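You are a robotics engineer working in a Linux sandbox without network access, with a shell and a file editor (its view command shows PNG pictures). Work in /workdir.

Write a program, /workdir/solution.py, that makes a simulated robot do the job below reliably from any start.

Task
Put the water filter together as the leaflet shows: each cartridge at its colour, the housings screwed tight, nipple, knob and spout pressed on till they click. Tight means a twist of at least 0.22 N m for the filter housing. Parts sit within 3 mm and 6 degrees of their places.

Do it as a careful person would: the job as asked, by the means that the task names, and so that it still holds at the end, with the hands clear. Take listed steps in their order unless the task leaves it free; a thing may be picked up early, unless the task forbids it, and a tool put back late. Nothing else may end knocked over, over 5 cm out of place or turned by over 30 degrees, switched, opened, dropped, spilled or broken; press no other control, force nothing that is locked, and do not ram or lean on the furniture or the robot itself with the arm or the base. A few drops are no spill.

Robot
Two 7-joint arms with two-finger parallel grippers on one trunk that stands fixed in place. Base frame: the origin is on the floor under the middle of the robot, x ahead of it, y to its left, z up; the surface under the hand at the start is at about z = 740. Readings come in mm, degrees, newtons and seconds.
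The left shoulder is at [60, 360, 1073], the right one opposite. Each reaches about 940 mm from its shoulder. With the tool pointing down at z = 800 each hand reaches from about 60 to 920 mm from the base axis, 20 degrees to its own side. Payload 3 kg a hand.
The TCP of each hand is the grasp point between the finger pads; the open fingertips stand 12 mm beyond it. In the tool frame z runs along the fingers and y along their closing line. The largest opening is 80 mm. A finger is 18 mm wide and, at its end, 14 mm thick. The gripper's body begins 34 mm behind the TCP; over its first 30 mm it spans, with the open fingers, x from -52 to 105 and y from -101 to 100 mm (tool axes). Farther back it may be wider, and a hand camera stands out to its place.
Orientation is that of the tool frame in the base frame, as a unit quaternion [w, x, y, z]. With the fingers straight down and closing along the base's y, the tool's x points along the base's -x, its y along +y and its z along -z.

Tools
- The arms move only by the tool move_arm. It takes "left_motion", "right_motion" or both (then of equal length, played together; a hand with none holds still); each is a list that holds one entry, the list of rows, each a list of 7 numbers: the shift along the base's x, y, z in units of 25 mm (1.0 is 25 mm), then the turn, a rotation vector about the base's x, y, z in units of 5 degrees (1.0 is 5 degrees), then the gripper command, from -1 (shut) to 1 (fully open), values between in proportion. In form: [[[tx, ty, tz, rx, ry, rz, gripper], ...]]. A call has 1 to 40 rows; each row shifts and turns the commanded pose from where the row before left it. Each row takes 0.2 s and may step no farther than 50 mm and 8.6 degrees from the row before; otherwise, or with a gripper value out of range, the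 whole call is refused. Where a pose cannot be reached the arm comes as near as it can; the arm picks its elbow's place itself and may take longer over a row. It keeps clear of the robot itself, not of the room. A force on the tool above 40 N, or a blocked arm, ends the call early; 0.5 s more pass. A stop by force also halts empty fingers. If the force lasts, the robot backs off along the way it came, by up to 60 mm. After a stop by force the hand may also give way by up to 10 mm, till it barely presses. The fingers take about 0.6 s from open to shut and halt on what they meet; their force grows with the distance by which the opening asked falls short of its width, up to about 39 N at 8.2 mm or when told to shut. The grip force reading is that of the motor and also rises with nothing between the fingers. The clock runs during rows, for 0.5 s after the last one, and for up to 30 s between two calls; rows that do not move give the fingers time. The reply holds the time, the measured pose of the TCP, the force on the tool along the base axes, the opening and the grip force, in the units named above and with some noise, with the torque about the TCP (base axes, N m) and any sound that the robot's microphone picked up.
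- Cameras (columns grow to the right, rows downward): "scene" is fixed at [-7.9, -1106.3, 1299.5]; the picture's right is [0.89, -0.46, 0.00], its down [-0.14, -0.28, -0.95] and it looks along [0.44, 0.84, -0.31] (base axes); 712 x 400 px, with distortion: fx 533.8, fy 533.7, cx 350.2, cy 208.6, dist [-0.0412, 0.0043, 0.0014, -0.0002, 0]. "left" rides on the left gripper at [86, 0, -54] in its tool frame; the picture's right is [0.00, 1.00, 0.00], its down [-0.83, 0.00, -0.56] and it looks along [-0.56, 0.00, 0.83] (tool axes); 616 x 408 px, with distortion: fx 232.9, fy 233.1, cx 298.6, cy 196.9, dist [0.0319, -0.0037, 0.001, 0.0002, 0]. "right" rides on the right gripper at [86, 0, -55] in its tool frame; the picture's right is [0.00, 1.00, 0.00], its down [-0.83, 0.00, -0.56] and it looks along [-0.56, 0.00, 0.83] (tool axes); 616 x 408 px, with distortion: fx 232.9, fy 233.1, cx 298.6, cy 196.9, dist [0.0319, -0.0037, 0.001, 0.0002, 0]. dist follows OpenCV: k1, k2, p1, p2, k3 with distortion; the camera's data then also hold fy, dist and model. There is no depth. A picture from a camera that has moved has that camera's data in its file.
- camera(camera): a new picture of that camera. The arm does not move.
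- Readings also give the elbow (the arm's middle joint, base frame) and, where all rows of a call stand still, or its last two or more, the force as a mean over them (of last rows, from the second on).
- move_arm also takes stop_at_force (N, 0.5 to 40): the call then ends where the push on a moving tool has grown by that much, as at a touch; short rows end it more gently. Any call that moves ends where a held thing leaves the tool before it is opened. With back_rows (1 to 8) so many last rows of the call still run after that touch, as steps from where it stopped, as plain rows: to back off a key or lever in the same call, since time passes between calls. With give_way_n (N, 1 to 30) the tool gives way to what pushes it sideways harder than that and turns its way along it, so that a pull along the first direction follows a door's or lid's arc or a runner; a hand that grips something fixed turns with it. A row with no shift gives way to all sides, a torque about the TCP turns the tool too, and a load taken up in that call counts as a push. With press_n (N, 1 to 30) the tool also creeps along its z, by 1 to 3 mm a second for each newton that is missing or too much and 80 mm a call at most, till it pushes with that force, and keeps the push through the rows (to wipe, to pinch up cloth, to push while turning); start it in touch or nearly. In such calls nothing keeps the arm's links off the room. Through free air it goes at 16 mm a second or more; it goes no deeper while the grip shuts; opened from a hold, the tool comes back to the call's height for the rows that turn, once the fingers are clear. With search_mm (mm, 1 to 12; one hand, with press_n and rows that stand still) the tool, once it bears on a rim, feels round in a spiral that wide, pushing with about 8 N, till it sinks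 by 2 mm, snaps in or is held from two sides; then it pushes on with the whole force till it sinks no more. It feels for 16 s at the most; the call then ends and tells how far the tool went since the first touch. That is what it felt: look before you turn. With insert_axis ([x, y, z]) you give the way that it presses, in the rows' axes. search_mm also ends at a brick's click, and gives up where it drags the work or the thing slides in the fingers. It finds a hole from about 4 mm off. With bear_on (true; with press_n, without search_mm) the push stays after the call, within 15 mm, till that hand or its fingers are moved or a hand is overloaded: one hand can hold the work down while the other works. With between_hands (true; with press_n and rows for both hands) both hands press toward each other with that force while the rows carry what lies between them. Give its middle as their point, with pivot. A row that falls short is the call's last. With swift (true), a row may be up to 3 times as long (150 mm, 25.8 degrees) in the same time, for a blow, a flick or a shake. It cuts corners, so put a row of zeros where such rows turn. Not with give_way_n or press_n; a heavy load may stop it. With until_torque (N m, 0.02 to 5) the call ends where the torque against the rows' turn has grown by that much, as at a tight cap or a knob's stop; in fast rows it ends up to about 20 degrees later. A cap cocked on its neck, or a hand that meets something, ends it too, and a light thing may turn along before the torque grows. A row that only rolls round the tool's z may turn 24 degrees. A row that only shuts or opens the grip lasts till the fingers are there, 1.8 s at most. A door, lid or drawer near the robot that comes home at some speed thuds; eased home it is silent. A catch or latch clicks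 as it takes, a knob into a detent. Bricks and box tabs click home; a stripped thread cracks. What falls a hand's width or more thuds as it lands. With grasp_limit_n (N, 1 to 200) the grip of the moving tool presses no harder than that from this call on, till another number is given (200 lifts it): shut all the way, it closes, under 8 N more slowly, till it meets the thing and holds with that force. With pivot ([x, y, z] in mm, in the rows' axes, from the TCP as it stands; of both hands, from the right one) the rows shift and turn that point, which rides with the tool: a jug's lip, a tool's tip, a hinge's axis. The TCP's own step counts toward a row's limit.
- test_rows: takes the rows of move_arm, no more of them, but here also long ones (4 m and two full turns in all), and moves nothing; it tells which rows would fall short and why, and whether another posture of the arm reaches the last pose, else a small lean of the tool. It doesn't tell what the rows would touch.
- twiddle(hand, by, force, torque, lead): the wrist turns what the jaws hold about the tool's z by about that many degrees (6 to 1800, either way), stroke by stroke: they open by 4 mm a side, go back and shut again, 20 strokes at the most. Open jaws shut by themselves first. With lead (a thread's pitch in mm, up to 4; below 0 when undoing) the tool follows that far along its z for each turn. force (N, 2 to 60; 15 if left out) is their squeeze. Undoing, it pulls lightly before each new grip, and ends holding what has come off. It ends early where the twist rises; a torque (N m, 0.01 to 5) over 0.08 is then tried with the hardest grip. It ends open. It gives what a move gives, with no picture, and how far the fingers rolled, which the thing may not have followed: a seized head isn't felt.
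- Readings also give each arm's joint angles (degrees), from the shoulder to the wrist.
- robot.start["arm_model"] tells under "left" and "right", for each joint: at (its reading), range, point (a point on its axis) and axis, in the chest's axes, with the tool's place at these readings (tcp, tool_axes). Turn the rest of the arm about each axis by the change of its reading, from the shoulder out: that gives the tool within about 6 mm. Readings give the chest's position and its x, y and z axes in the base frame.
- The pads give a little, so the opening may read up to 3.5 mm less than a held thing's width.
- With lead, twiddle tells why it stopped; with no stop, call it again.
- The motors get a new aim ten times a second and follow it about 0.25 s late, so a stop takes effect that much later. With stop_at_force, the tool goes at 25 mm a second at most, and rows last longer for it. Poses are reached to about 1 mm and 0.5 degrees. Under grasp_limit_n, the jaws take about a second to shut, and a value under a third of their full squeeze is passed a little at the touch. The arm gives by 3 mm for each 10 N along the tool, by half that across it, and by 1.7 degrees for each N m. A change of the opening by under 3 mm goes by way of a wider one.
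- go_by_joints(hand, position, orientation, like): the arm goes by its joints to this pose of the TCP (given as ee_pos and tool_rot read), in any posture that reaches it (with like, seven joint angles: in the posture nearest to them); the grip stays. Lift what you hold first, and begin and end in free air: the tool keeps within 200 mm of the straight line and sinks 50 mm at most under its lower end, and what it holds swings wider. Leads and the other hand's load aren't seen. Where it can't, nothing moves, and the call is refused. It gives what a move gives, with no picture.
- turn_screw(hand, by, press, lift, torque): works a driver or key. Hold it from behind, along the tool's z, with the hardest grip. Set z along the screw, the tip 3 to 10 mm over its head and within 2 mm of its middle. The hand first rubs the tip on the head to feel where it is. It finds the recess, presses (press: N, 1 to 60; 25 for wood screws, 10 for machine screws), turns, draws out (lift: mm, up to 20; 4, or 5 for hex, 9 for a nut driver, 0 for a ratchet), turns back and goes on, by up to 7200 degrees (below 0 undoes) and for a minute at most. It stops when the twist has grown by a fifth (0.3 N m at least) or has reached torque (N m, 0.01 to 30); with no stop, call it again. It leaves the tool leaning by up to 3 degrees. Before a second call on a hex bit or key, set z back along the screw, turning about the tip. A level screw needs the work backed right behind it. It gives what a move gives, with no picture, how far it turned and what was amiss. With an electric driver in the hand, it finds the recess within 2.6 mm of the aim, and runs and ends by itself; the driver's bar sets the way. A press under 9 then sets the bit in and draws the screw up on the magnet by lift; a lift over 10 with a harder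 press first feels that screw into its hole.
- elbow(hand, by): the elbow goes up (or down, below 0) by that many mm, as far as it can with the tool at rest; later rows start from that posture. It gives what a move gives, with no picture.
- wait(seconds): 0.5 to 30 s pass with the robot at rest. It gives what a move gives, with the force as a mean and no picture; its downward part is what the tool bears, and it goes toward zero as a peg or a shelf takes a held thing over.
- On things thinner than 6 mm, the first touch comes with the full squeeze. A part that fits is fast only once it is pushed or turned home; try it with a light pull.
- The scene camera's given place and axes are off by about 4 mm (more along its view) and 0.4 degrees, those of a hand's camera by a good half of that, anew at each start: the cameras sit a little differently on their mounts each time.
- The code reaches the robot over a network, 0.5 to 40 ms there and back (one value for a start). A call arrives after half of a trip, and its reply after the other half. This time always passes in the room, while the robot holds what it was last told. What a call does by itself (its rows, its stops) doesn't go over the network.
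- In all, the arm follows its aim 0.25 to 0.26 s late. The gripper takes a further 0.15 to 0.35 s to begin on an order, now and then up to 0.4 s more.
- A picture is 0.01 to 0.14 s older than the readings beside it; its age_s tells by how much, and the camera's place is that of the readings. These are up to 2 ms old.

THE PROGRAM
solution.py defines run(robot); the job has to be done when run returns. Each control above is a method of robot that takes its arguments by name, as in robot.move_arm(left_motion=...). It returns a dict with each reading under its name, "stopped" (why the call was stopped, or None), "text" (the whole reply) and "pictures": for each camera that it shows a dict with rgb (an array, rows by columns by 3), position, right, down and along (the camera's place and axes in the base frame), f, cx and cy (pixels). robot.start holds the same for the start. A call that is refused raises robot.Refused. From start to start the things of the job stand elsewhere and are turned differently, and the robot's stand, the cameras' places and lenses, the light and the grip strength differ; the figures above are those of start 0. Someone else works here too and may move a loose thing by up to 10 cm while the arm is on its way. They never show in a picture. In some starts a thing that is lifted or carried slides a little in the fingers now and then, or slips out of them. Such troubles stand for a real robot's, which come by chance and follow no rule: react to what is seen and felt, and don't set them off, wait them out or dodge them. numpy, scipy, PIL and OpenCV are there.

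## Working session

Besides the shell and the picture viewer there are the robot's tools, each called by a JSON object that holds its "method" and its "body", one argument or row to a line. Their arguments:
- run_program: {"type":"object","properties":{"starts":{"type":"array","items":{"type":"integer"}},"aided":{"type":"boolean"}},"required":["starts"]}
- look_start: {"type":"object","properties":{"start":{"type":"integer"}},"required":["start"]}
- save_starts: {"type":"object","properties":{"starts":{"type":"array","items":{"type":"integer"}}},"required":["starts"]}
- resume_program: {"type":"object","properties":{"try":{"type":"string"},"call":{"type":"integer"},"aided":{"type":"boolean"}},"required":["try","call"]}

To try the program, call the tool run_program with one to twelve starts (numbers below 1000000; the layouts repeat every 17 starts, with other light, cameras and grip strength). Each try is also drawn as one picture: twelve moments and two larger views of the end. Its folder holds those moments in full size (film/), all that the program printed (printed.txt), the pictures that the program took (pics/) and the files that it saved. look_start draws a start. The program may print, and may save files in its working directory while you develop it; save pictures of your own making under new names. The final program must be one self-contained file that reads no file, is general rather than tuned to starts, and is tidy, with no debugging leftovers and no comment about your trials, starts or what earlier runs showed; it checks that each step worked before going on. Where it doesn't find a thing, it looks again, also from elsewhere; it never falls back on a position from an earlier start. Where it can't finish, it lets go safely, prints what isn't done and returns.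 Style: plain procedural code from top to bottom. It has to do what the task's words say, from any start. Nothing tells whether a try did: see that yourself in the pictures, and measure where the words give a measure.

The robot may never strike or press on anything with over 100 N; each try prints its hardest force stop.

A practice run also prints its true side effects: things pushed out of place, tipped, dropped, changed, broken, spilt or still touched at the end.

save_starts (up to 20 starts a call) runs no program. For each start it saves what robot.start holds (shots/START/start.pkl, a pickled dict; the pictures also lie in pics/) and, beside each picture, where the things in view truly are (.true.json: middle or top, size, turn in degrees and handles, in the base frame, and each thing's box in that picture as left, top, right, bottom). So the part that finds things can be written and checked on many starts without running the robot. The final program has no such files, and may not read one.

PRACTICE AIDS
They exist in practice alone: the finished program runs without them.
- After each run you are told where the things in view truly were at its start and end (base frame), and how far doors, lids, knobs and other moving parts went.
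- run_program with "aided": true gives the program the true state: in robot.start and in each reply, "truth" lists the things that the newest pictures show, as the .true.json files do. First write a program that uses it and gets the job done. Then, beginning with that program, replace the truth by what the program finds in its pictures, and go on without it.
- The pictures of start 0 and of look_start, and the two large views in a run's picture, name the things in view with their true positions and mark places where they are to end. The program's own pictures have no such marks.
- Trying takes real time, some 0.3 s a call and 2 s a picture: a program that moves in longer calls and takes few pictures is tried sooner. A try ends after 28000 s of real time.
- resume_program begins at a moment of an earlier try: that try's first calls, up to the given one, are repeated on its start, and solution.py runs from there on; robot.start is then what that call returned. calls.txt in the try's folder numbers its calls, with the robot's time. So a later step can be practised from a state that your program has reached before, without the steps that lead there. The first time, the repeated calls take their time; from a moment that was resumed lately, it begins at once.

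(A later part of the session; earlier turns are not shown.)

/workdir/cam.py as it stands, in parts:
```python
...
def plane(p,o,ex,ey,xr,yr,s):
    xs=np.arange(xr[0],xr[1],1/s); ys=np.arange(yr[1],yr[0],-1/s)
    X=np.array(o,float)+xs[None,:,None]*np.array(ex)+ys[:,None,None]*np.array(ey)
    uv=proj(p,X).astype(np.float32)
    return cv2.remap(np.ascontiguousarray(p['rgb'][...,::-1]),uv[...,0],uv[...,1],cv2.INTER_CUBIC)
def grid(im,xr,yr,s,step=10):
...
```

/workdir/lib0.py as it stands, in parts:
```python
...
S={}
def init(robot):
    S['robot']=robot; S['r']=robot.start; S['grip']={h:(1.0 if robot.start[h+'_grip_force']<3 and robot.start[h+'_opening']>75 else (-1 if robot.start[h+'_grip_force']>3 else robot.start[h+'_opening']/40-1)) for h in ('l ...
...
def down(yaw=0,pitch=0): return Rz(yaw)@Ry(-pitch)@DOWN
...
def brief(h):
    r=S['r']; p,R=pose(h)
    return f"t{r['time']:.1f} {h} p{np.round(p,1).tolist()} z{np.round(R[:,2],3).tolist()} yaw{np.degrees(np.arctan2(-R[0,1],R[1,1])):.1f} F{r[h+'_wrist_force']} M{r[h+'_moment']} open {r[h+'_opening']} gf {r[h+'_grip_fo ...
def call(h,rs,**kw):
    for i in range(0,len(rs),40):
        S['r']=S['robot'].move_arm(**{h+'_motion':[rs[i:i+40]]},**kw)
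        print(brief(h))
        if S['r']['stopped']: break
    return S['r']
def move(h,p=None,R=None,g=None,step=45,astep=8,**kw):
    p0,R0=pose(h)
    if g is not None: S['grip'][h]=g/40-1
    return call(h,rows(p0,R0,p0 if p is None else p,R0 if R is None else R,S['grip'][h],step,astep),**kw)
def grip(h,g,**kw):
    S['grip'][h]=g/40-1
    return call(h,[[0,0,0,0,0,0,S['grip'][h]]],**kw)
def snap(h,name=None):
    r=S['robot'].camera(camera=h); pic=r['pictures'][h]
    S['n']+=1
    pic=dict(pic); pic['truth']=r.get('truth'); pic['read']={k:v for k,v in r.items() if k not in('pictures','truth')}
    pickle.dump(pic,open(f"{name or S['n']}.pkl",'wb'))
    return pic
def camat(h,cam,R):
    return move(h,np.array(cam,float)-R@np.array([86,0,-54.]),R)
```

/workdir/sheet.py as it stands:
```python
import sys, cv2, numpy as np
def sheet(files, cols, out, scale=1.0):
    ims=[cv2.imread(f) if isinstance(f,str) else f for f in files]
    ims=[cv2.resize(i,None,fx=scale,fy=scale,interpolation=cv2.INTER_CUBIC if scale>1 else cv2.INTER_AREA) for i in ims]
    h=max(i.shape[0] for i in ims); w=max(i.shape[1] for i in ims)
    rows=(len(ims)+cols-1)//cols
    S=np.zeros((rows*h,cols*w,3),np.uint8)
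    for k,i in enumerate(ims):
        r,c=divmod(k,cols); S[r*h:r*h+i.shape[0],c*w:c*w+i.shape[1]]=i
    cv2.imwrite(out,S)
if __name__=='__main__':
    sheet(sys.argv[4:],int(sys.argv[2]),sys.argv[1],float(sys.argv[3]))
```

View /workdir/v/a.png

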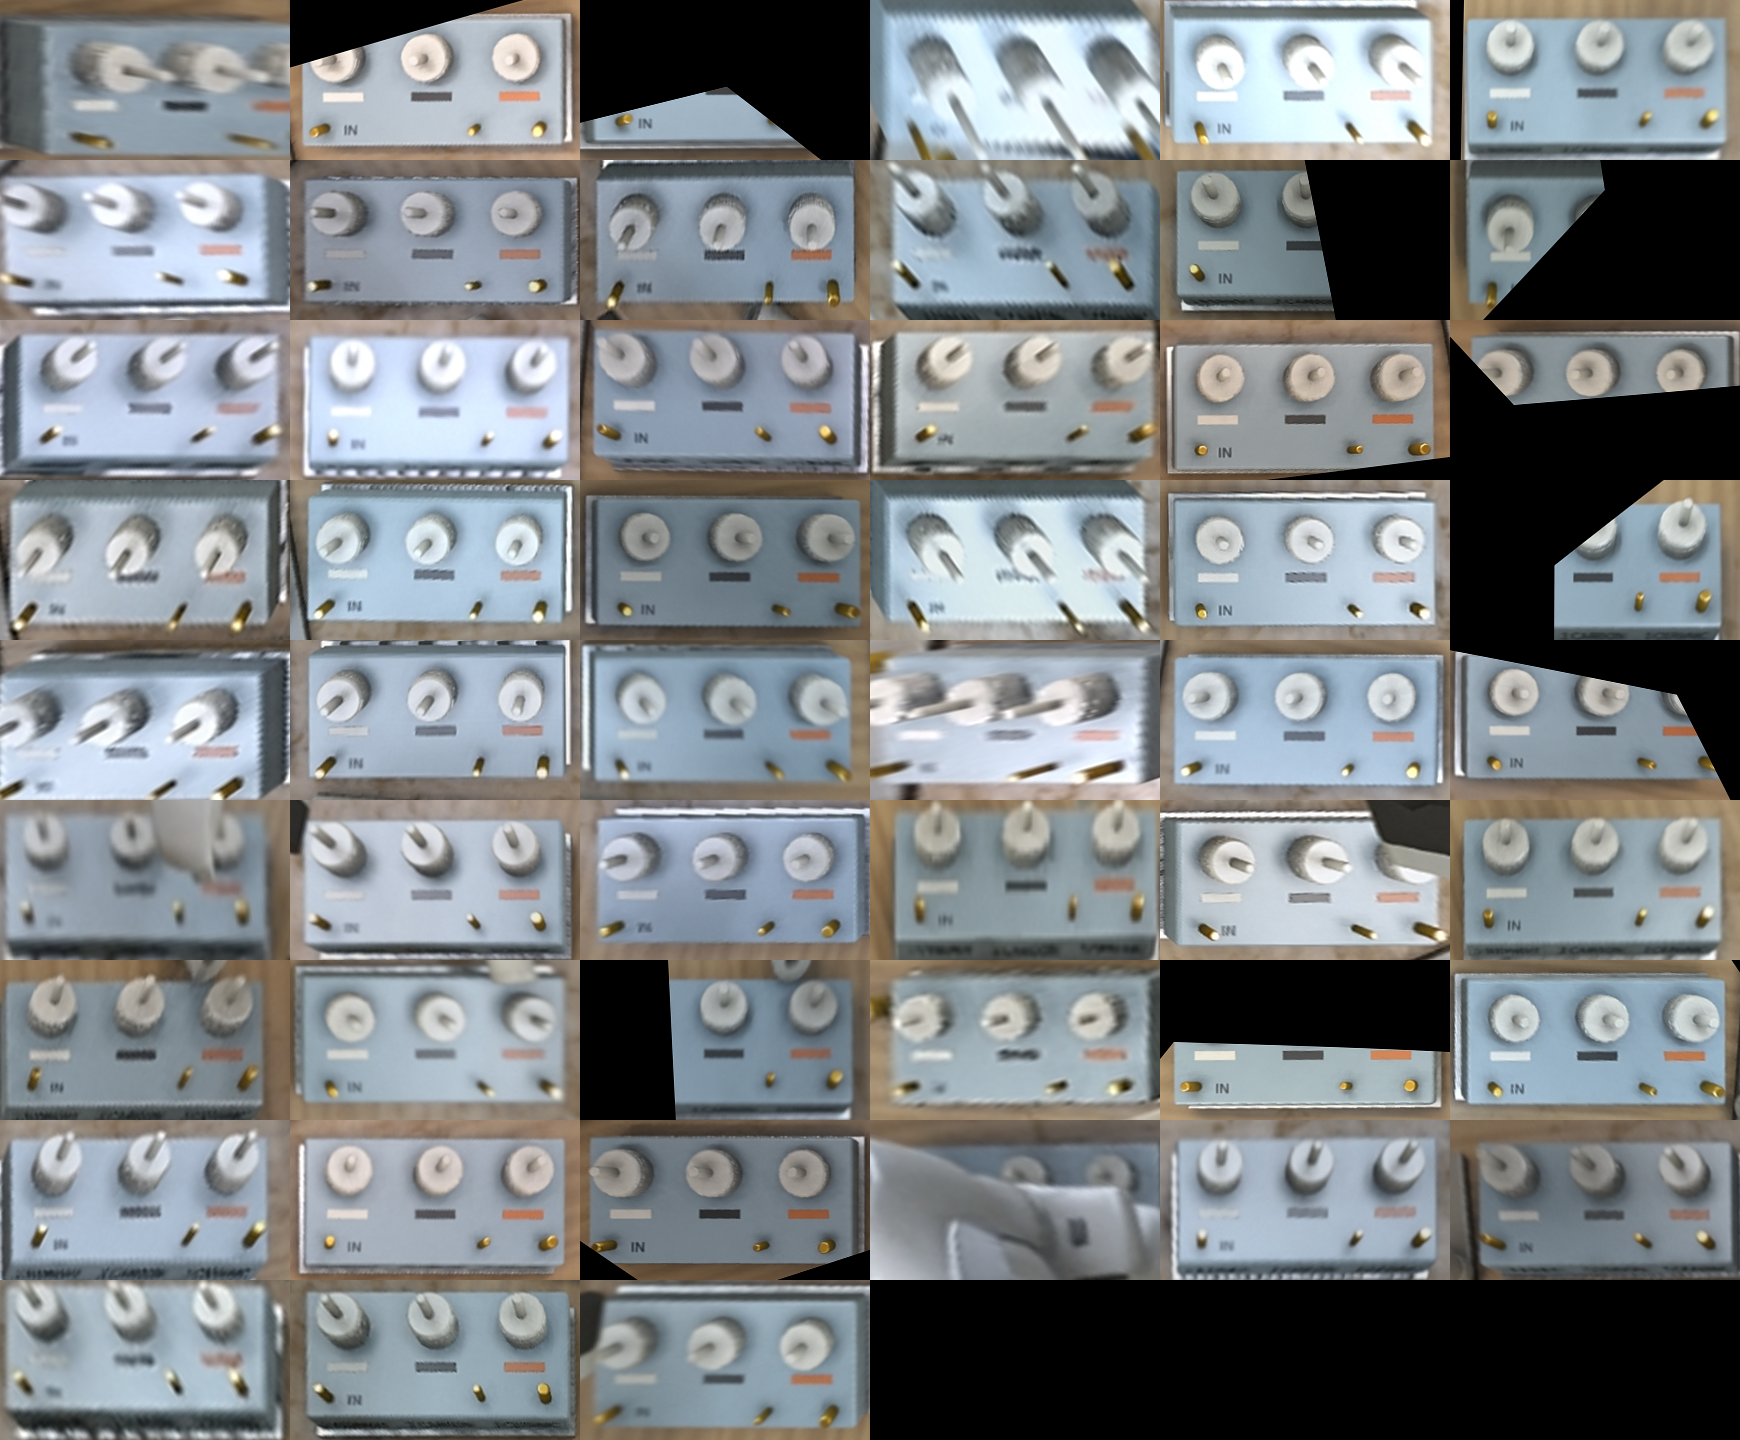

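```bash
cd /workdir; python3 - <<'E'
from cam import *
from sheet import sheet
from scipy.spatial.transform import Rotation as Rot
ims=[]
for c in ('left','right'):
  for s in range(17):
    d=pickle.load(open(f'shots/{s}/start.pkl','rb')); p=d['pictures'][c]
    q=d[c+'_tool_rot']; R=Rot.from_quat(q[1:]+q[:1]).as_matrix()
    t=R.T@(np.array(p['position'])-d[c+'_ee_pos'])
    Rc=R.T@np.array([p['right'],p['down'],p['along']]).T
    print(c,s,np.round(t,1),np.round(Rot.from_matrix(Rc).as_euler('ZXY',degrees=True),2),d[c+'_opening'],p['f'],p['cx'])
    if s<6: ims.append(np.hstack([p['rgb'][255:335,150:215,::-1],p['rgb'][255:335,380:445,::-1]]))
sheet(ims,4,'v/a.png',3.5)
E
```

```text
left 0 [ 84.1   0.1 -56.1] [ 8.992e+01 -3.429e+01  2.000e-02] 80.0 232.9 298.6
left 1 [ 87.    0.5 -55.9] [ 8.988e+01 -3.421e+01 -7.000e-02] 80.0 232.9 298.6
left 2 [ 86.3   1.2 -56.1] [ 8.992e+01 -3.426e+01 -1.000e-02] 80.0 232.9 298.6
left 3 [ 84.8  -1.9 -56.6] [ 9.003e+01 -3.427e+01 -3.000e-02] 80.0 232.9 298.6
left 4 [ 85.4  -1.4 -56. ] [ 90.01 -34.31   0.11] 80.1 232.9 298.6
left 5 [ 87.5   0.3 -56.5] [ 89.94 -34.27  -0.09] 80.1 232.9 298.6
left 6 [ 84.6  -0.8 -56.2] [ 9.005e+01 -3.427e+01  4.000e-02] 79.8 232.9 298.6
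left 7 [ 85.2  -1.5 -56.7] [ 8.999e+01 -3.423e+01  1.000e-02] 79.9 232.9 298.6
left 8 [ 87.8   0.2 -56.1] [ 8.994e+01 -3.416e+01  3.000e-02] 80.2 232.9 298.6
left 9 [ 83.8   0.3 -56.5] [ 9.001e+01 -3.420e+01  1.000e-02] 79.8 232.9 298.6
left 10 [ 84.7   1.5 -56.6] [ 8.998e+01 -3.417e+01  1.000e-02] 79.9 232.9 298.6
left 11 [ 85.8  -2.1 -56.7] [ 8.996e+01 -3.416e+01  5.000e-02] 80.1 232.9 298.6
left 12 [ 84.2   0.6 -56.3] [ 89.92 -34.25  -0.14] 80.1 232.9 298.6
left 13 [ 84.3   0.1 -56. ] [ 90.07 -34.25   0.15] 80.1 232.9 298.6
left 14 [ 84.2   0.5 -56.2] [ 90.09 -34.23   0.13] 80.2 232.9 298.6
left 15 [ 84.9   1.5 -56.6] [ 8.993e+01 -3.420e+01  1.000e-02] 80.1 232.9 298.6
left 16 [ 86.5  -1.9 -56.3] [ 89.92 -34.19   0.09] 79.9 232.9 298.6
right 0 [ 86.4  -0.2 -53.5] [ 8.993e+01 -3.431e+01  2.000e-02] 80.2 232.9 298.6
right 1 [ 84.9  -0.6 -53.4] [ 8.991e+01 -3.419e+01 -4.000e-02] 80.3 232.9 298.6
right 2 [ 85.3  -0.3 -53.1] [ 8.991e+01 -3.427e+01 -2.000e-02] 80.1 232.9 298.6
right 3 [ 86.2   0.9 -53. ] [ 9.013e+01 -3.428e+01 -5.000e-02] 80.4 232.9 298.6
right 4 [ 85.4   0.4 -53.3] [ 90.02 -34.31   0.1 ] 80.3 232.9 298.6
right 5 [ 84.6  -0.2 -53.5] [ 89.93 -34.26  -0.09] 79.9 232.9 298.6
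right 6 [ 86.1   0.5 -53.5] [ 9.003e+01 -3.427e+01  3.000e-02] 80.2 232.9 298.6
right 7 [ 85.7   0.6 -53. ] [ 9.001e+01 -3.426e+01  1.000e-02] 79.8 232.9 298.6
right 8 [ 84.8  -0.3 -53.2] [ 9.002e+01 -3.421e+01  5.000e-02] 80.0 232.9 298.6
right 9 [ 86.4  -0.3 -53.2] [ 90.02 -34.2   -0.  ] 79.9 232.9 298.6
right 10 [ 86.3  -0.5 -53.1] [ 8.997e+01 -3.420e+01  2.000e-02] 80.3 232.9 298.6
right 11 [ 85.6   0.8 -53.1] [ 8.993e+01 -3.417e+01  4.000e-02] 79.7 232.9 298.6
right 12 [ 86.3  -0.3 -53.3] [ 89.91 -34.25  -0.17] 79.8 232.9 298.6
right 13 [ 86.4  -0.1 -53.5] [ 90.06 -34.25   0.15] 80.1 232.9 298.6
right 14 [ 86.1  -0.3 -53.4] [ 90.08 -34.22   0.13] 80.3 232.9 298.6
right 15 [ 85.9  -0.8 -52.7] [ 8.992e+01 -3.419e+01  1.000e-02] 80.1 232.9 298.6
right 16 [ 85.1   0.8 -53.2] [ 8.991e+01 -3.420e+01  7.000e-02] 79.6 232.9 298.6
```

View /workdir/v/a.png

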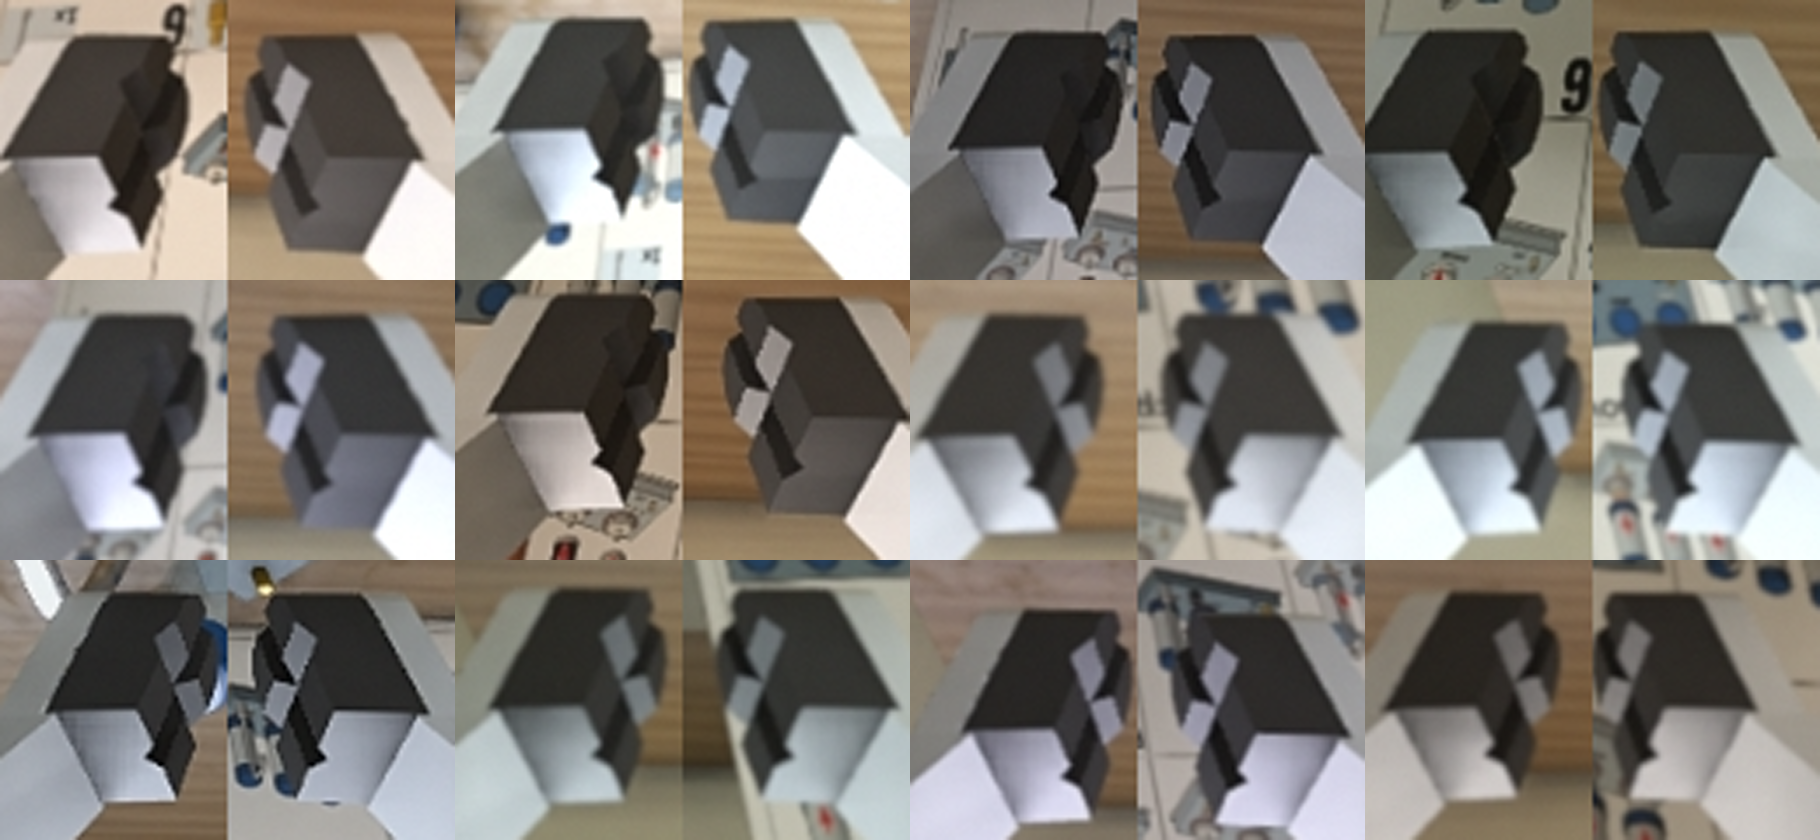

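```bash
cd /workdir; python3 - <<'E'
s=open('lib0.py').read()
s=s.replace("pic['read']={k:v for k,v in r.items() if k not in('pictures','truth')}","pic['read']={k:v for k,v in S['r'].items() if k not in('pictures','truth')}; pic['hand']=h")
s+='''
def wait(h,t=0.5):
    S['r']=S['robot'].wait(seconds=t); print('wait',brief(h))
def lookat(h,pt,dist,yaw,pitch):
    R=down(yaw,pitch); a=R@np.array([-.563,0,.827])
    camat(h,np.array(pt)-a*dist,R); wait(h); return snap(h)
'''
open('lib0.py','w').write(s)
E
cat lib0.py > solution.py; cat >> solution.py <<'E'
def run(robot):
    init(robot)
    h='left'
    move(h,[600,100,1100]); wait(h); wait(h,2)
    call(h,[[0,0,0,0,0,0,1]]); call(h,[[0,0,0,0,0,0,1]]*3)
    move(h,[600,100,1100],down()); move(h,[600,100,1100],down());move(h,[600,100,1100],down())
    for k in range(3): call(h,[[0.02,0,0,0,0,0,1]])
    call(h,[[-1,0,0,0,0,0,1]]*4+[[0,0,0,0,0,0,1]]*2)
    call(h,[[0,0,-.4,0,0,0,1]]*5)
    move('right',[500,-450,1100])
    B=[530,54,770]
    for h,yaws in (('left',(0,-60,-120,-180,-90,0,60)),('right',(0,60,120,180,90,0,-60))):
        for i,y in enumerate(yaws):
            lookat(h,B,(230,200,260)[i%3],y,(-10,-25,0)[i%3])
        move(h,[500,400 if h=='left' else -400,1100],down())
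    # gripper seen by the other hand
    move('left',[550,150,1000],down())
    camat('right',[550,-130,1050],down(90,56)); wait('right'); snap('right','g1')
    move('left',None,down(-90)); wait('left'); snap('right','g2')
    grip('left',20); snap('right','g3')
    camat('right',[550,-280,1130],down(90,56)); wait('right'); snap('right','g4')
    move('left',None,down(0)); wait('left'); snap('right','g5')
E
```

```text
(no output)
```

{"method": "run_program", "body": {
  "starts": [0],
  "aided": true
}}

```text
start 0: the program ran to its end; ended at 93 s after 73 calls; force stops 0; side effects: none; picture: runs/003_start0/film.png
truly, at the start (base frame, mm): filter base middle [530.0, 54.0, 771.0], turned 75.0 degrees; sealing ring middle [500.0, 473.0, 758.0], turned -87.0 degrees; sediment cartridge middle [589.0, 289.0, 800.0], turned 31.0 degrees; sealing ring middle [504.0, 385.0, 758.0], turned -87.0 degrees; carbon cartridge middle [574.0, 499.0, 800.0], turned 18.0 degrees; sealing ring middle [508.0, 297.0, 758.0], turned -87.0 degrees; ceramic cartridge middle [679.0, 455.0, 800.0], turned -85.0 degrees; filter housing middle [712.0, -168.0, 811.0], turned -56.0 degrees; filter housing middle [711.0, -286.0, 811.0], turned 159.0 degrees; filter housing middle [655.0, -416.0, 803.0], turned -82.0 degrees; hose nipple middle [566.0, -160.0, 770.0], turned -121.0 degrees; flow knob middle [568.0, -235.0, 759.0], turned 38.0 degrees; swivel spout middle [534.0, -335.0, 838.0], turned -90.0 degrees; parts board middle [599.0, -255.0, 757.0], turned -90.0 degrees; parts board middle [589.0, 389.0, 753.0], turned -87.0 degrees; leaflet middle [886.0, -2.0, 873.0], turned -86.0 degrees
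truly, at the end (base frame, mm): filter base middle [530.0, 54.0, 771.0], turned 75.0 degrees; sealing ring middle [500.0, 473.0, 758.0], turned -87.0 degrees; sediment cartridge middle [589.0, 289.0, 800.0], turned 31.0 degrees; sealing ring middle [504.0, 385.0, 758.0], turned -87.0 degrees; carbon cartridge middle [574.0, 499.0, 800.0], turned 18.0 degrees; sealing ring middle [508.0, 297.0, 758.0], turned -87.0 degrees; ceramic cartridge middle [679.0, 455.0, 800.0], turned -85.0 degrees; filter housing middle [712.0, -168.0, 811.0], turned -56.0 degrees; filter housing middle [711.0, -286.0, 811.0], turned 159.0 degrees; filter housing middle [655.0, -416.0, 803.0], turned -82.0 degrees; hose nipple middle [566.0, -160.0, 770.0], turned -121.0 degrees; flow knob middle [568.0, -235.0, 759.0], turned 38.0 degrees; swivel spout middle [534.0, -335.0, 838.0], turned -90.0 degrees; parts board middle [589.0, 389.0, 753.0], turned -87.0 degrees; leaflet middle [886.0, -2.0, 873.0], turned -86.0 degrees; parts board middle [599.0, -255.0, 757.0], turned -90.0 degrees
.2 gf 0.0 stop None right joints allow a turn about the tool's z of: [70.0, -290.0]
wait t66.4 right p[470.3, 52.7, 931.3] z[-0.004, 0.006, -1.0] yaw-0.1 F[-0.7, -0.1, -0.2] M[0.0, 0.0, 0.05] open 80.2 gf 0.0 stop None 
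t68.6 right p[521.1, 71.5, 911.0] z[-0.094, 0.144, -0.985] yaw-60.0 F[-0.7, -0.1, -0.3] M[-0.03, -0.02, 0.0] open 80.2 gf 0.1 stop None right joints allow a turn about the tool's z of: [30.0, -340.0]
wait t69.6 right p[521.1, 71.4, 911.2] z[-0.094, 0.144, -0.985] yaw-59.7 F[-0.9, 0.3, -0.5] M[0.01, -0.04, -0.04] open 80.2 gf 0.0 stop None 
t73.3 right p[498.4, -399.6, 1100.0] z[0.002, 0.004, -1.0] yaw-0.1 F[-1.2, -0.3, 0.3] M[-0.01, 0.04, 0.01] open 80.2 gf 0.1 stop None right joints allow a turn about the tool's z of: [130.0, -250.0]
t76.0 left p[550.9, 150.4, 998.5] z[0.006, -0.004, -1.0] yaw-0.1 F[-1.5, -0.3, 0.1] M[-0.03, 0.0, 0.01] open 80.0 gf 0.0 stop None left joints allow a turn about the tool's z of: [230.0, -90.0]
t79.8 right p[549.6, -39.0, 1091.2] z[-0.004, 0.826, -0.563] yaw90.1 F[-0.4, -0.5, -0.6] M[0.05, 0.0, 0.0] open 80.2 gf 0.1 stop None right joints allow a turn about the tool's z of: [230.0, -90.0]
wait t80.8 right p[549.8, -39.0, 1091.4] z[-0.004, 0.826, -0.563] yaw90.1 F[-0.5, 0.1, 0.3] M[0.01, -0.01, 0.02] open 80.2 gf 0.0 stop None 
t84.5 left p[549.3, 149.8, 1000.2] z[0.001, -0.001, -1.0] yaw-90.0 F[-0.8, 0.8, 1.1] M[0.04, -0.05, 0.01] open 80.0 gf 0.1 stop None left joints allow a turn about the tool's z of: [140.0, -180.0]
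wait t85.5 left p[549.9, 149.5, 1000.1] z[0.001, -0.001, -1.0] yaw-90.0 F[-0.1, -0.3, 0.7] M[0.02, 0.01, -0.03] open 80.0 gf 0.0 stop None 
t86.7 left p[549.9, 149.5, 1000.1] z[0.001, -0.001, -1.0] yaw-90.0 F[0.2, 1.2, -0.2] M[0.03, -0.01, 0.0] open 20.5 gf 0.0 stop None left joints allow a turn about the tool's z of: [140.0, -180.0]
t88.0 right p[549.2, -186.1, 1169.9] z[0.002, 0.828, -0.56] yaw89.9 F[-0.2, -0.3, 0.3] M[-0.01, 0.03, 0.0] open 80.2 gf 0.1 stop None right joints allow a turn about the tool's z of: [220.0, -100.0]
wait t89.1 right p[549.4, -186.2, 1169.9] z[-0.001, 0.828, -0.56] yaw90.0 F[0.1, -0.1, -0.2] M[0.02, -0.01, -0.02] open 80.2 gf 0.0 stop None 
t92.0 left p[549.7, 149.8, 999.5] z[-0.004, -0.002, -1.0] yaw0.0 F[-0.3, 0.1, 0.3] M[0.0, -0.01, 0.02] open 20.5 gf 0.1 stop None left joints allow a turn about the tool's z of: [230.0, -90.0]
wait t93.0 left p[549.7, 149.8, 999.5] z[-0.004, -0.002, -1.0] yaw0.0 F[0.5, -0.1, 0.3] M[0.01, -0.02, -0.02] open 20.5 gf 0.1 stop None
```

```bash
cd /workdir; d=$(ls -d runs/* | tail -1); echo $d; cut -c1-75 $d/printed.txt | head -16; grep -i "short\|reach" $d/printed.txt; python3 - $d <<'E'
import sys
from cam import *
from sheet import sheet
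from scipy.spatial.transform import Rotation as Rot
for k in range(1,15):
    p=pickle.load(open(f'{sys.argv[1]}/{k}.pkl','rb')); d=p['read']; c=p['hand']
    q=d[c+'_tool_rot']; R=Rot.from_quat(q[1:]+q[:1]).as_matrix()
    t=R.T@(np.array(p['position'])-d[c+'_ee_pos'])
    Rc=R.T@np.array([p['right'],p['down'],p['along']]).T
    print(c,k,np.round(t,1),np.round(Rot.from_matrix(Rc).as_euler('ZXY',degrees=True),2).tolist(),d[c+'_joint angles'],p['position'],q)
E
```

```text
runs/003_start0
t2.1 left p[602.6, 102.4, 1100.3] z[0.0, 0.0, -1.0] yaw0.1 F[0.2, -0.6, -0.
wait t3.1 left p[602.6, 102.4, 1100.4] z[0.0, 0.0, -1.0] yaw-0.0 F[0.6, 0.1
wait t5.6 left p[602.6, 102.3, 1100.4] z[0.0, 0.0, -1.0] yaw-0.0 F[0.3, -0.
t7.1 left p[603.2, 100.9, 1100.4] z[0.0, 0.0, -1.0] yaw-0.0 F[-0.1, -0.4, 0
t8.2 left p[603.2, 101.0, 1100.3] z[0.0, 0.0, -1.0] yaw-0.0 F[0.1, 0.0, 0.4
t8.9 left p[599.1, 99.6, 1100.3] z[0.0, 0.0, -1.0] yaw-0.0 F[-0.3, -0.2, -0
t9.7 left p[599.2, 99.7, 1100.4] z[0.0, 0.0, -1.0] yaw-0.0 F[0.9, -0.2, 0.9
t10.4 left p[599.2, 99.7, 1099.3] z[0.0, 0.0, -1.0] yaw-0.0 F[-0.1, -0.2, 0
t11.1 left p[599.2, 99.7, 1099.3] z[0.0, 0.0, -1.0] yaw-0.0 F[0.4, 0.4, 0.3
t11.8 left p[599.2, 99.7, 1099.3] z[0.0, 0.0, -1.0] yaw-0.0 F[1.3, -0.3, 0.
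t12.5 left p[600.2, 99.3, 1099.2] z[0.0, 0.0, -1.0] yaw-0.0 F[0.1, -0.1, 0.
t14.2 left p[500.1, 99.0, 1098.9] z[0.0, 0.0, -1.0] yaw0.1 F[0.6, -0.1, 0.2
t15.8 left p[500.1, 99.2, 1048.8] z[0.0, 0.0, -1.0] yaw-0.0 F[0.5, -0.1, 0.
t17.7 right p[497.4, -451.3, 1098.4] z[0.002, 0.004, -1.0] yaw0.1 F[0.0, 0.
t19.0 left p[508.5, 54.6, 913.2] z[-0.173, -0.0, -0.985] yaw0.1 F[-0.3, -0.
wait t20.0 left p[508.7, 54.7, 913.3] z[-0.171, -0.002, -0.985] yaw0.1 F[-0
left 1 [ 84.7   0.1 -56.3] [90.02, -34.24, 0.05] [19.3, 15.9, 13.9, 121.7, 2.2, 51.2, 31.6] [434.9  54.8 983.3] [-0.086, -0.001, 0.996, -0.001]
left 2 [ 85.8   1.5 -56.5] [90.01, -34.17, 0.13] [22.3, 33.9, 17.0, 98.4, -19.1, 73.9, -12.2] [517.7  81.5 967.3] [-0.187, 0.489, 0.845, 0.108]
left 3 [ 86.5   1.  -56.4] [90.02, -34.15, 0.11] [-1.3, 14.7, 28.7, 124.0, -10.4, 43.3, -85.7] [604.8 179.7 987.9] [0.001, 0.866, 0.5, 0.002]
left 4 [ 87.6  -0.2 -55.9] [90.04, -34.08, -0.02] [-1.5, 17.8, 33.8, 126.6, -28.1, 32.9, -126.4] [624.7  55.5 982.3] [0.0, 0.996, 0.003, 0.086]
left 5 [ 86.5   1.5 -56.1] [90.0, -34.21, 0.15] [24.1, 28.8, 17.8, 107.4, -29.7, 65.8, -31.9] [533.   85.9 968.9] [-0.154, 0.692, 0.688, 0.151]
left 6 [ 84.4   0.6 -55.8] [89.98, -34.38, -0.02] [22.9, 6.0, 13.8, 134.1, -2.2, 40.4, 38.6] [385.5  53.7 986.8] [-0.003, -0.002, 1.0, 0.002]
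left 7 [ 85.   -1.  -56.3] [89.92, -34.19, -0.09] [24.0, 15.4, 9.4, 124.4, 11.4, 40.5, 84.0] [484.4 -27.9 981.7] [-0.074, -0.496, 0.864, -0.042]
right 8 [ 86.1  -0.3 -53.4] [90.01, -34.34, 0.06] [23.7, 27.4, 19.2, 105.3, -2.7, 56.2, 43.1] [437.6  57.2 980.3] [-0.087, 0.0, 0.996, -0.001]
right 9 [ 85.6   0.4 -53.4] [89.97, -34.35, -0.08] [28.3, 47.0, 21.9, 76.7, -21.2, 84.7, -5.9] [513.4  24.4 966.6] [-0.189, -0.488, 0.845, -0.108]
right 10 [ 85.6   0.5 -53.2] [89.85, -34.17, -0.1] [1.3, 26.1, 37.2, 110.8, -20.2, 49.8, -70.9] [602.7 -72.8 985.2] [0.0, 0.866, -0.501, -0.001]
right 11 [ 84.8  -0.  -53.8] [89.94, -34.09, -0.1] [2.9, 31.3, 41.3, 110.6, -40.0, 43.6, -112.4] [623.4  54.  979.1] [0.001, 0.996, 0.001, 0.088]
right 12 [ 85.3   1.  -53.5] [89.96, -34.22, -0.2] [29.2, 42.2, 23.7, 86.5, -32.4, 77.1, -26.2] [529.   21.9 966. ] [0.151, 0.691, -0.69, 0.153]
right 13 [ 86.4  -0.2 -53.5] [89.91, -34.3, -0.03] [26.9, 16.7, 18.7, 119.6, -7.0, 44.7, 50.0] [384.1  52.4 985.1] [-0.002, 0.001, 1.0, 0.003]
right 14 [ 85.8  -0.8 -53.1] [90.08, -34.24, 0.15] [30.2, 25.2, 11.8, 109.9, 6.9, 44.2, 95.7] [482.9 136.4 978.2] [-0.077, 0.496, 0.864, 0.039]
```

```bash
cd /workdir; python3 - <<'E'
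from cam import *
from sheet import sheet
L=lambda k:pickle.load(open(f'runs/003_start0/{k}.pkl','rb'))
ims=[]
for k,xr,yr,s in (('g2',(-130,130),(-30,180),3.6),('g4',(-200,200),(-30,300),2.3),('g3',(-40,40),(-20,45),11),('g5',(-200,200),(-30,300),2.3)):
    p=L(k); ims.append(grid(plane(p,p['read']['left_ee_pos'],[1,0,0],[0,0,1],xr,yr,s),xr,yr,s))
sheet(ims,2,'v/a.png')
E
```

```text
(no output)
```

View /workdir/v/a.png

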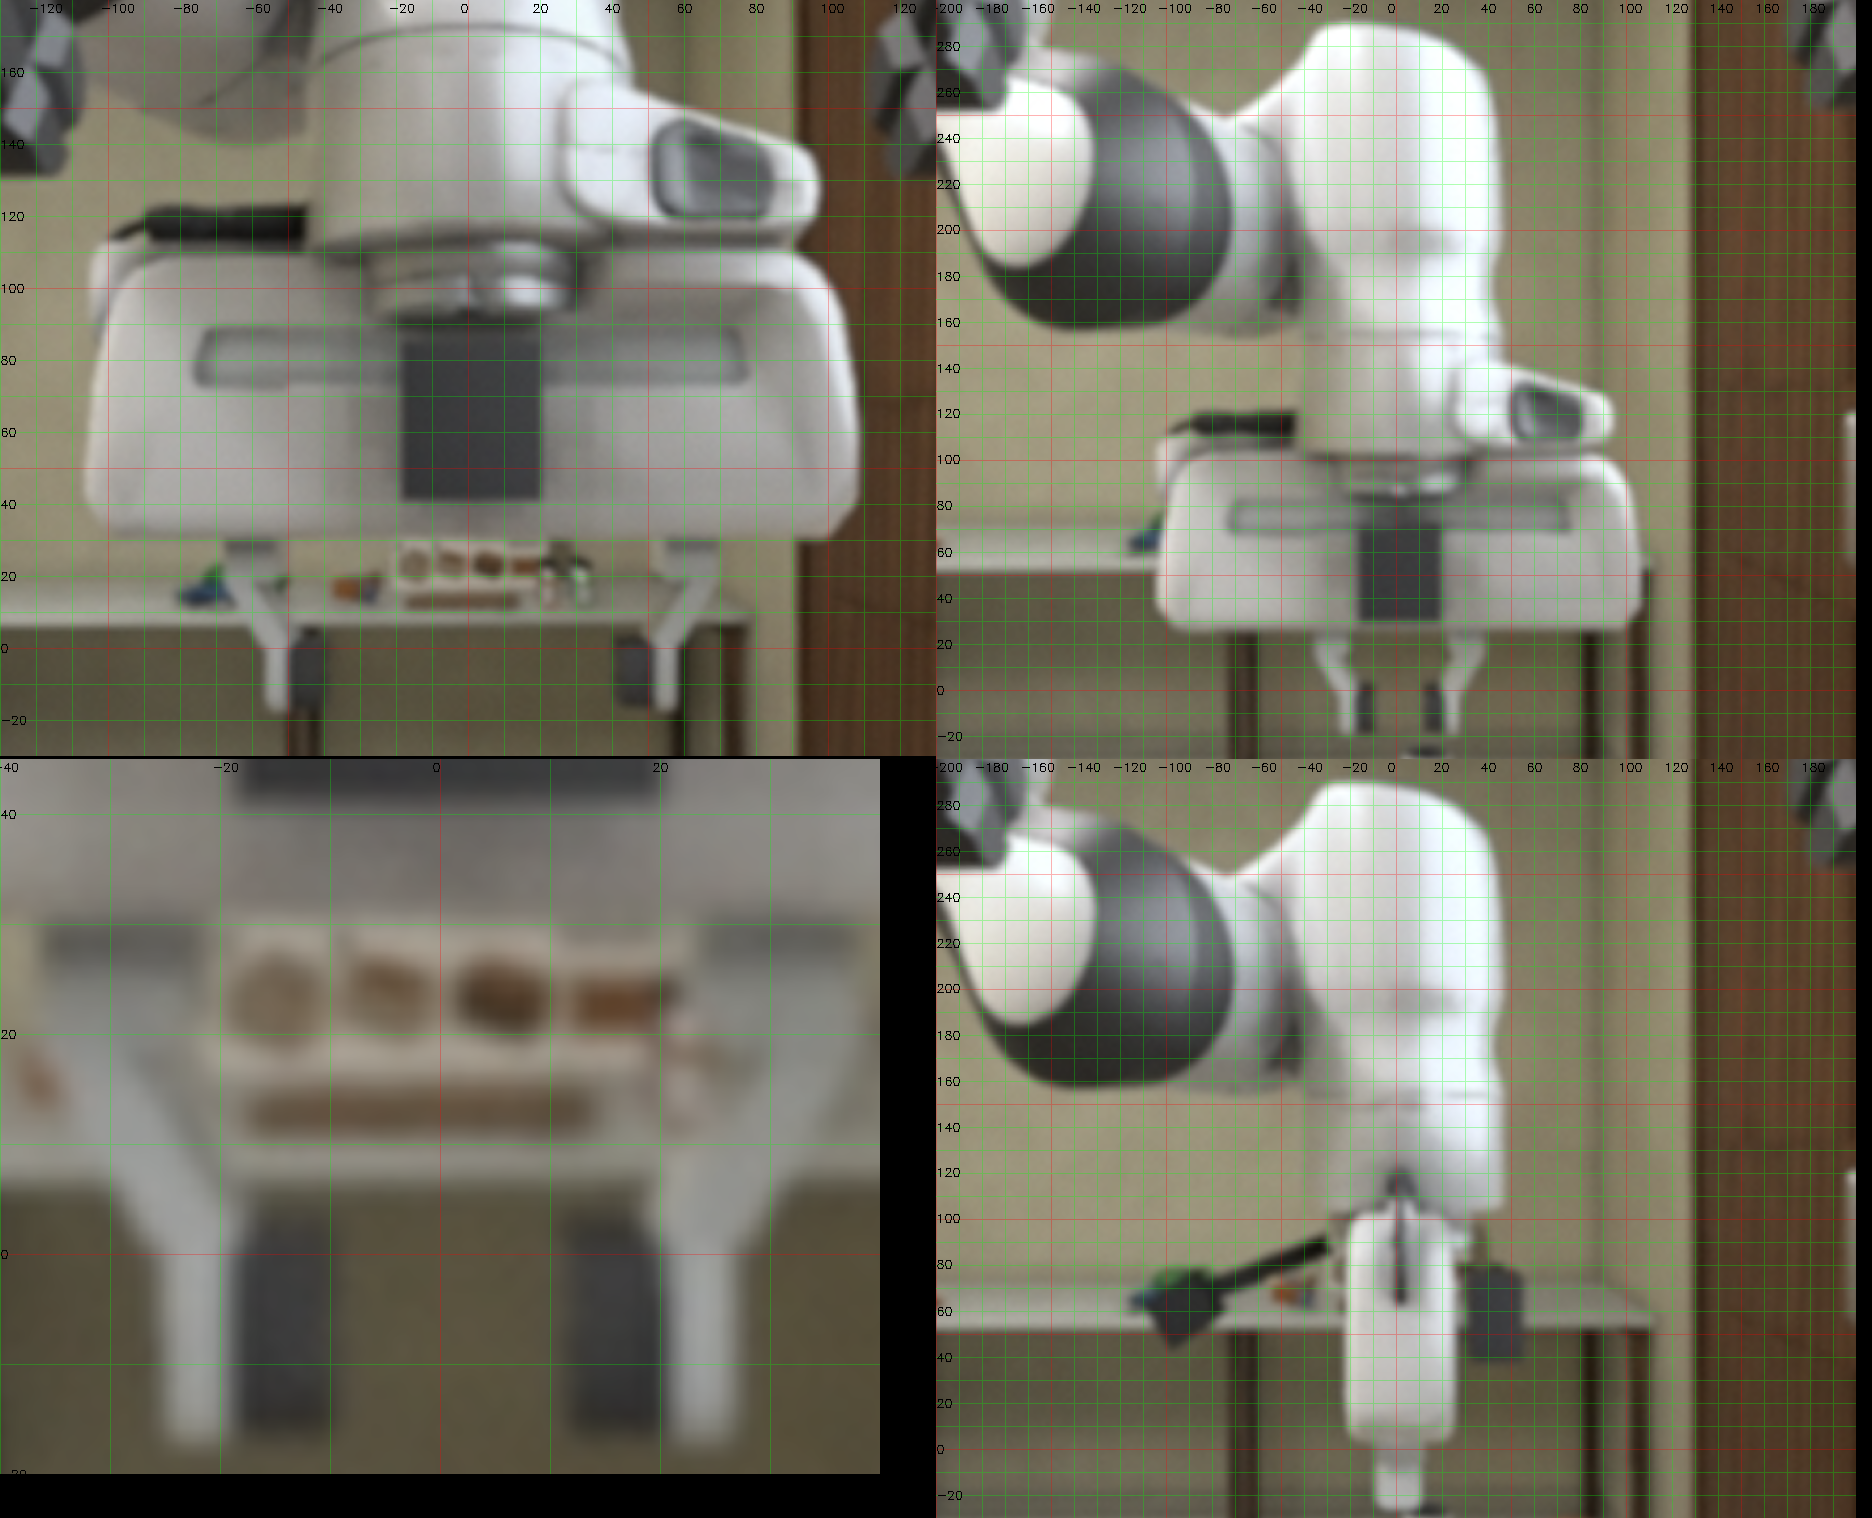

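```bash
cd /workdir; python3 - <<'E'
from cam import *
from sheet import sheet
L=lambda k:pickle.load(open(f'runs/003_start0/{k}.pkl','rb'))
a=np.radians(75); ex=[np.cos(a),np.sin(a),0]; ey=[-np.sin(a),np.cos(a),0]
xr,yr,s=(-145,145),(-80,80),4.5
ims=[grid(plane(L(k),[530,54,770],ex,ey,xr,yr,s),xr,yr,s) for k in (2,4)]
sheet(ims,1,'v/a.png')
E
```

```text
(no output)
```

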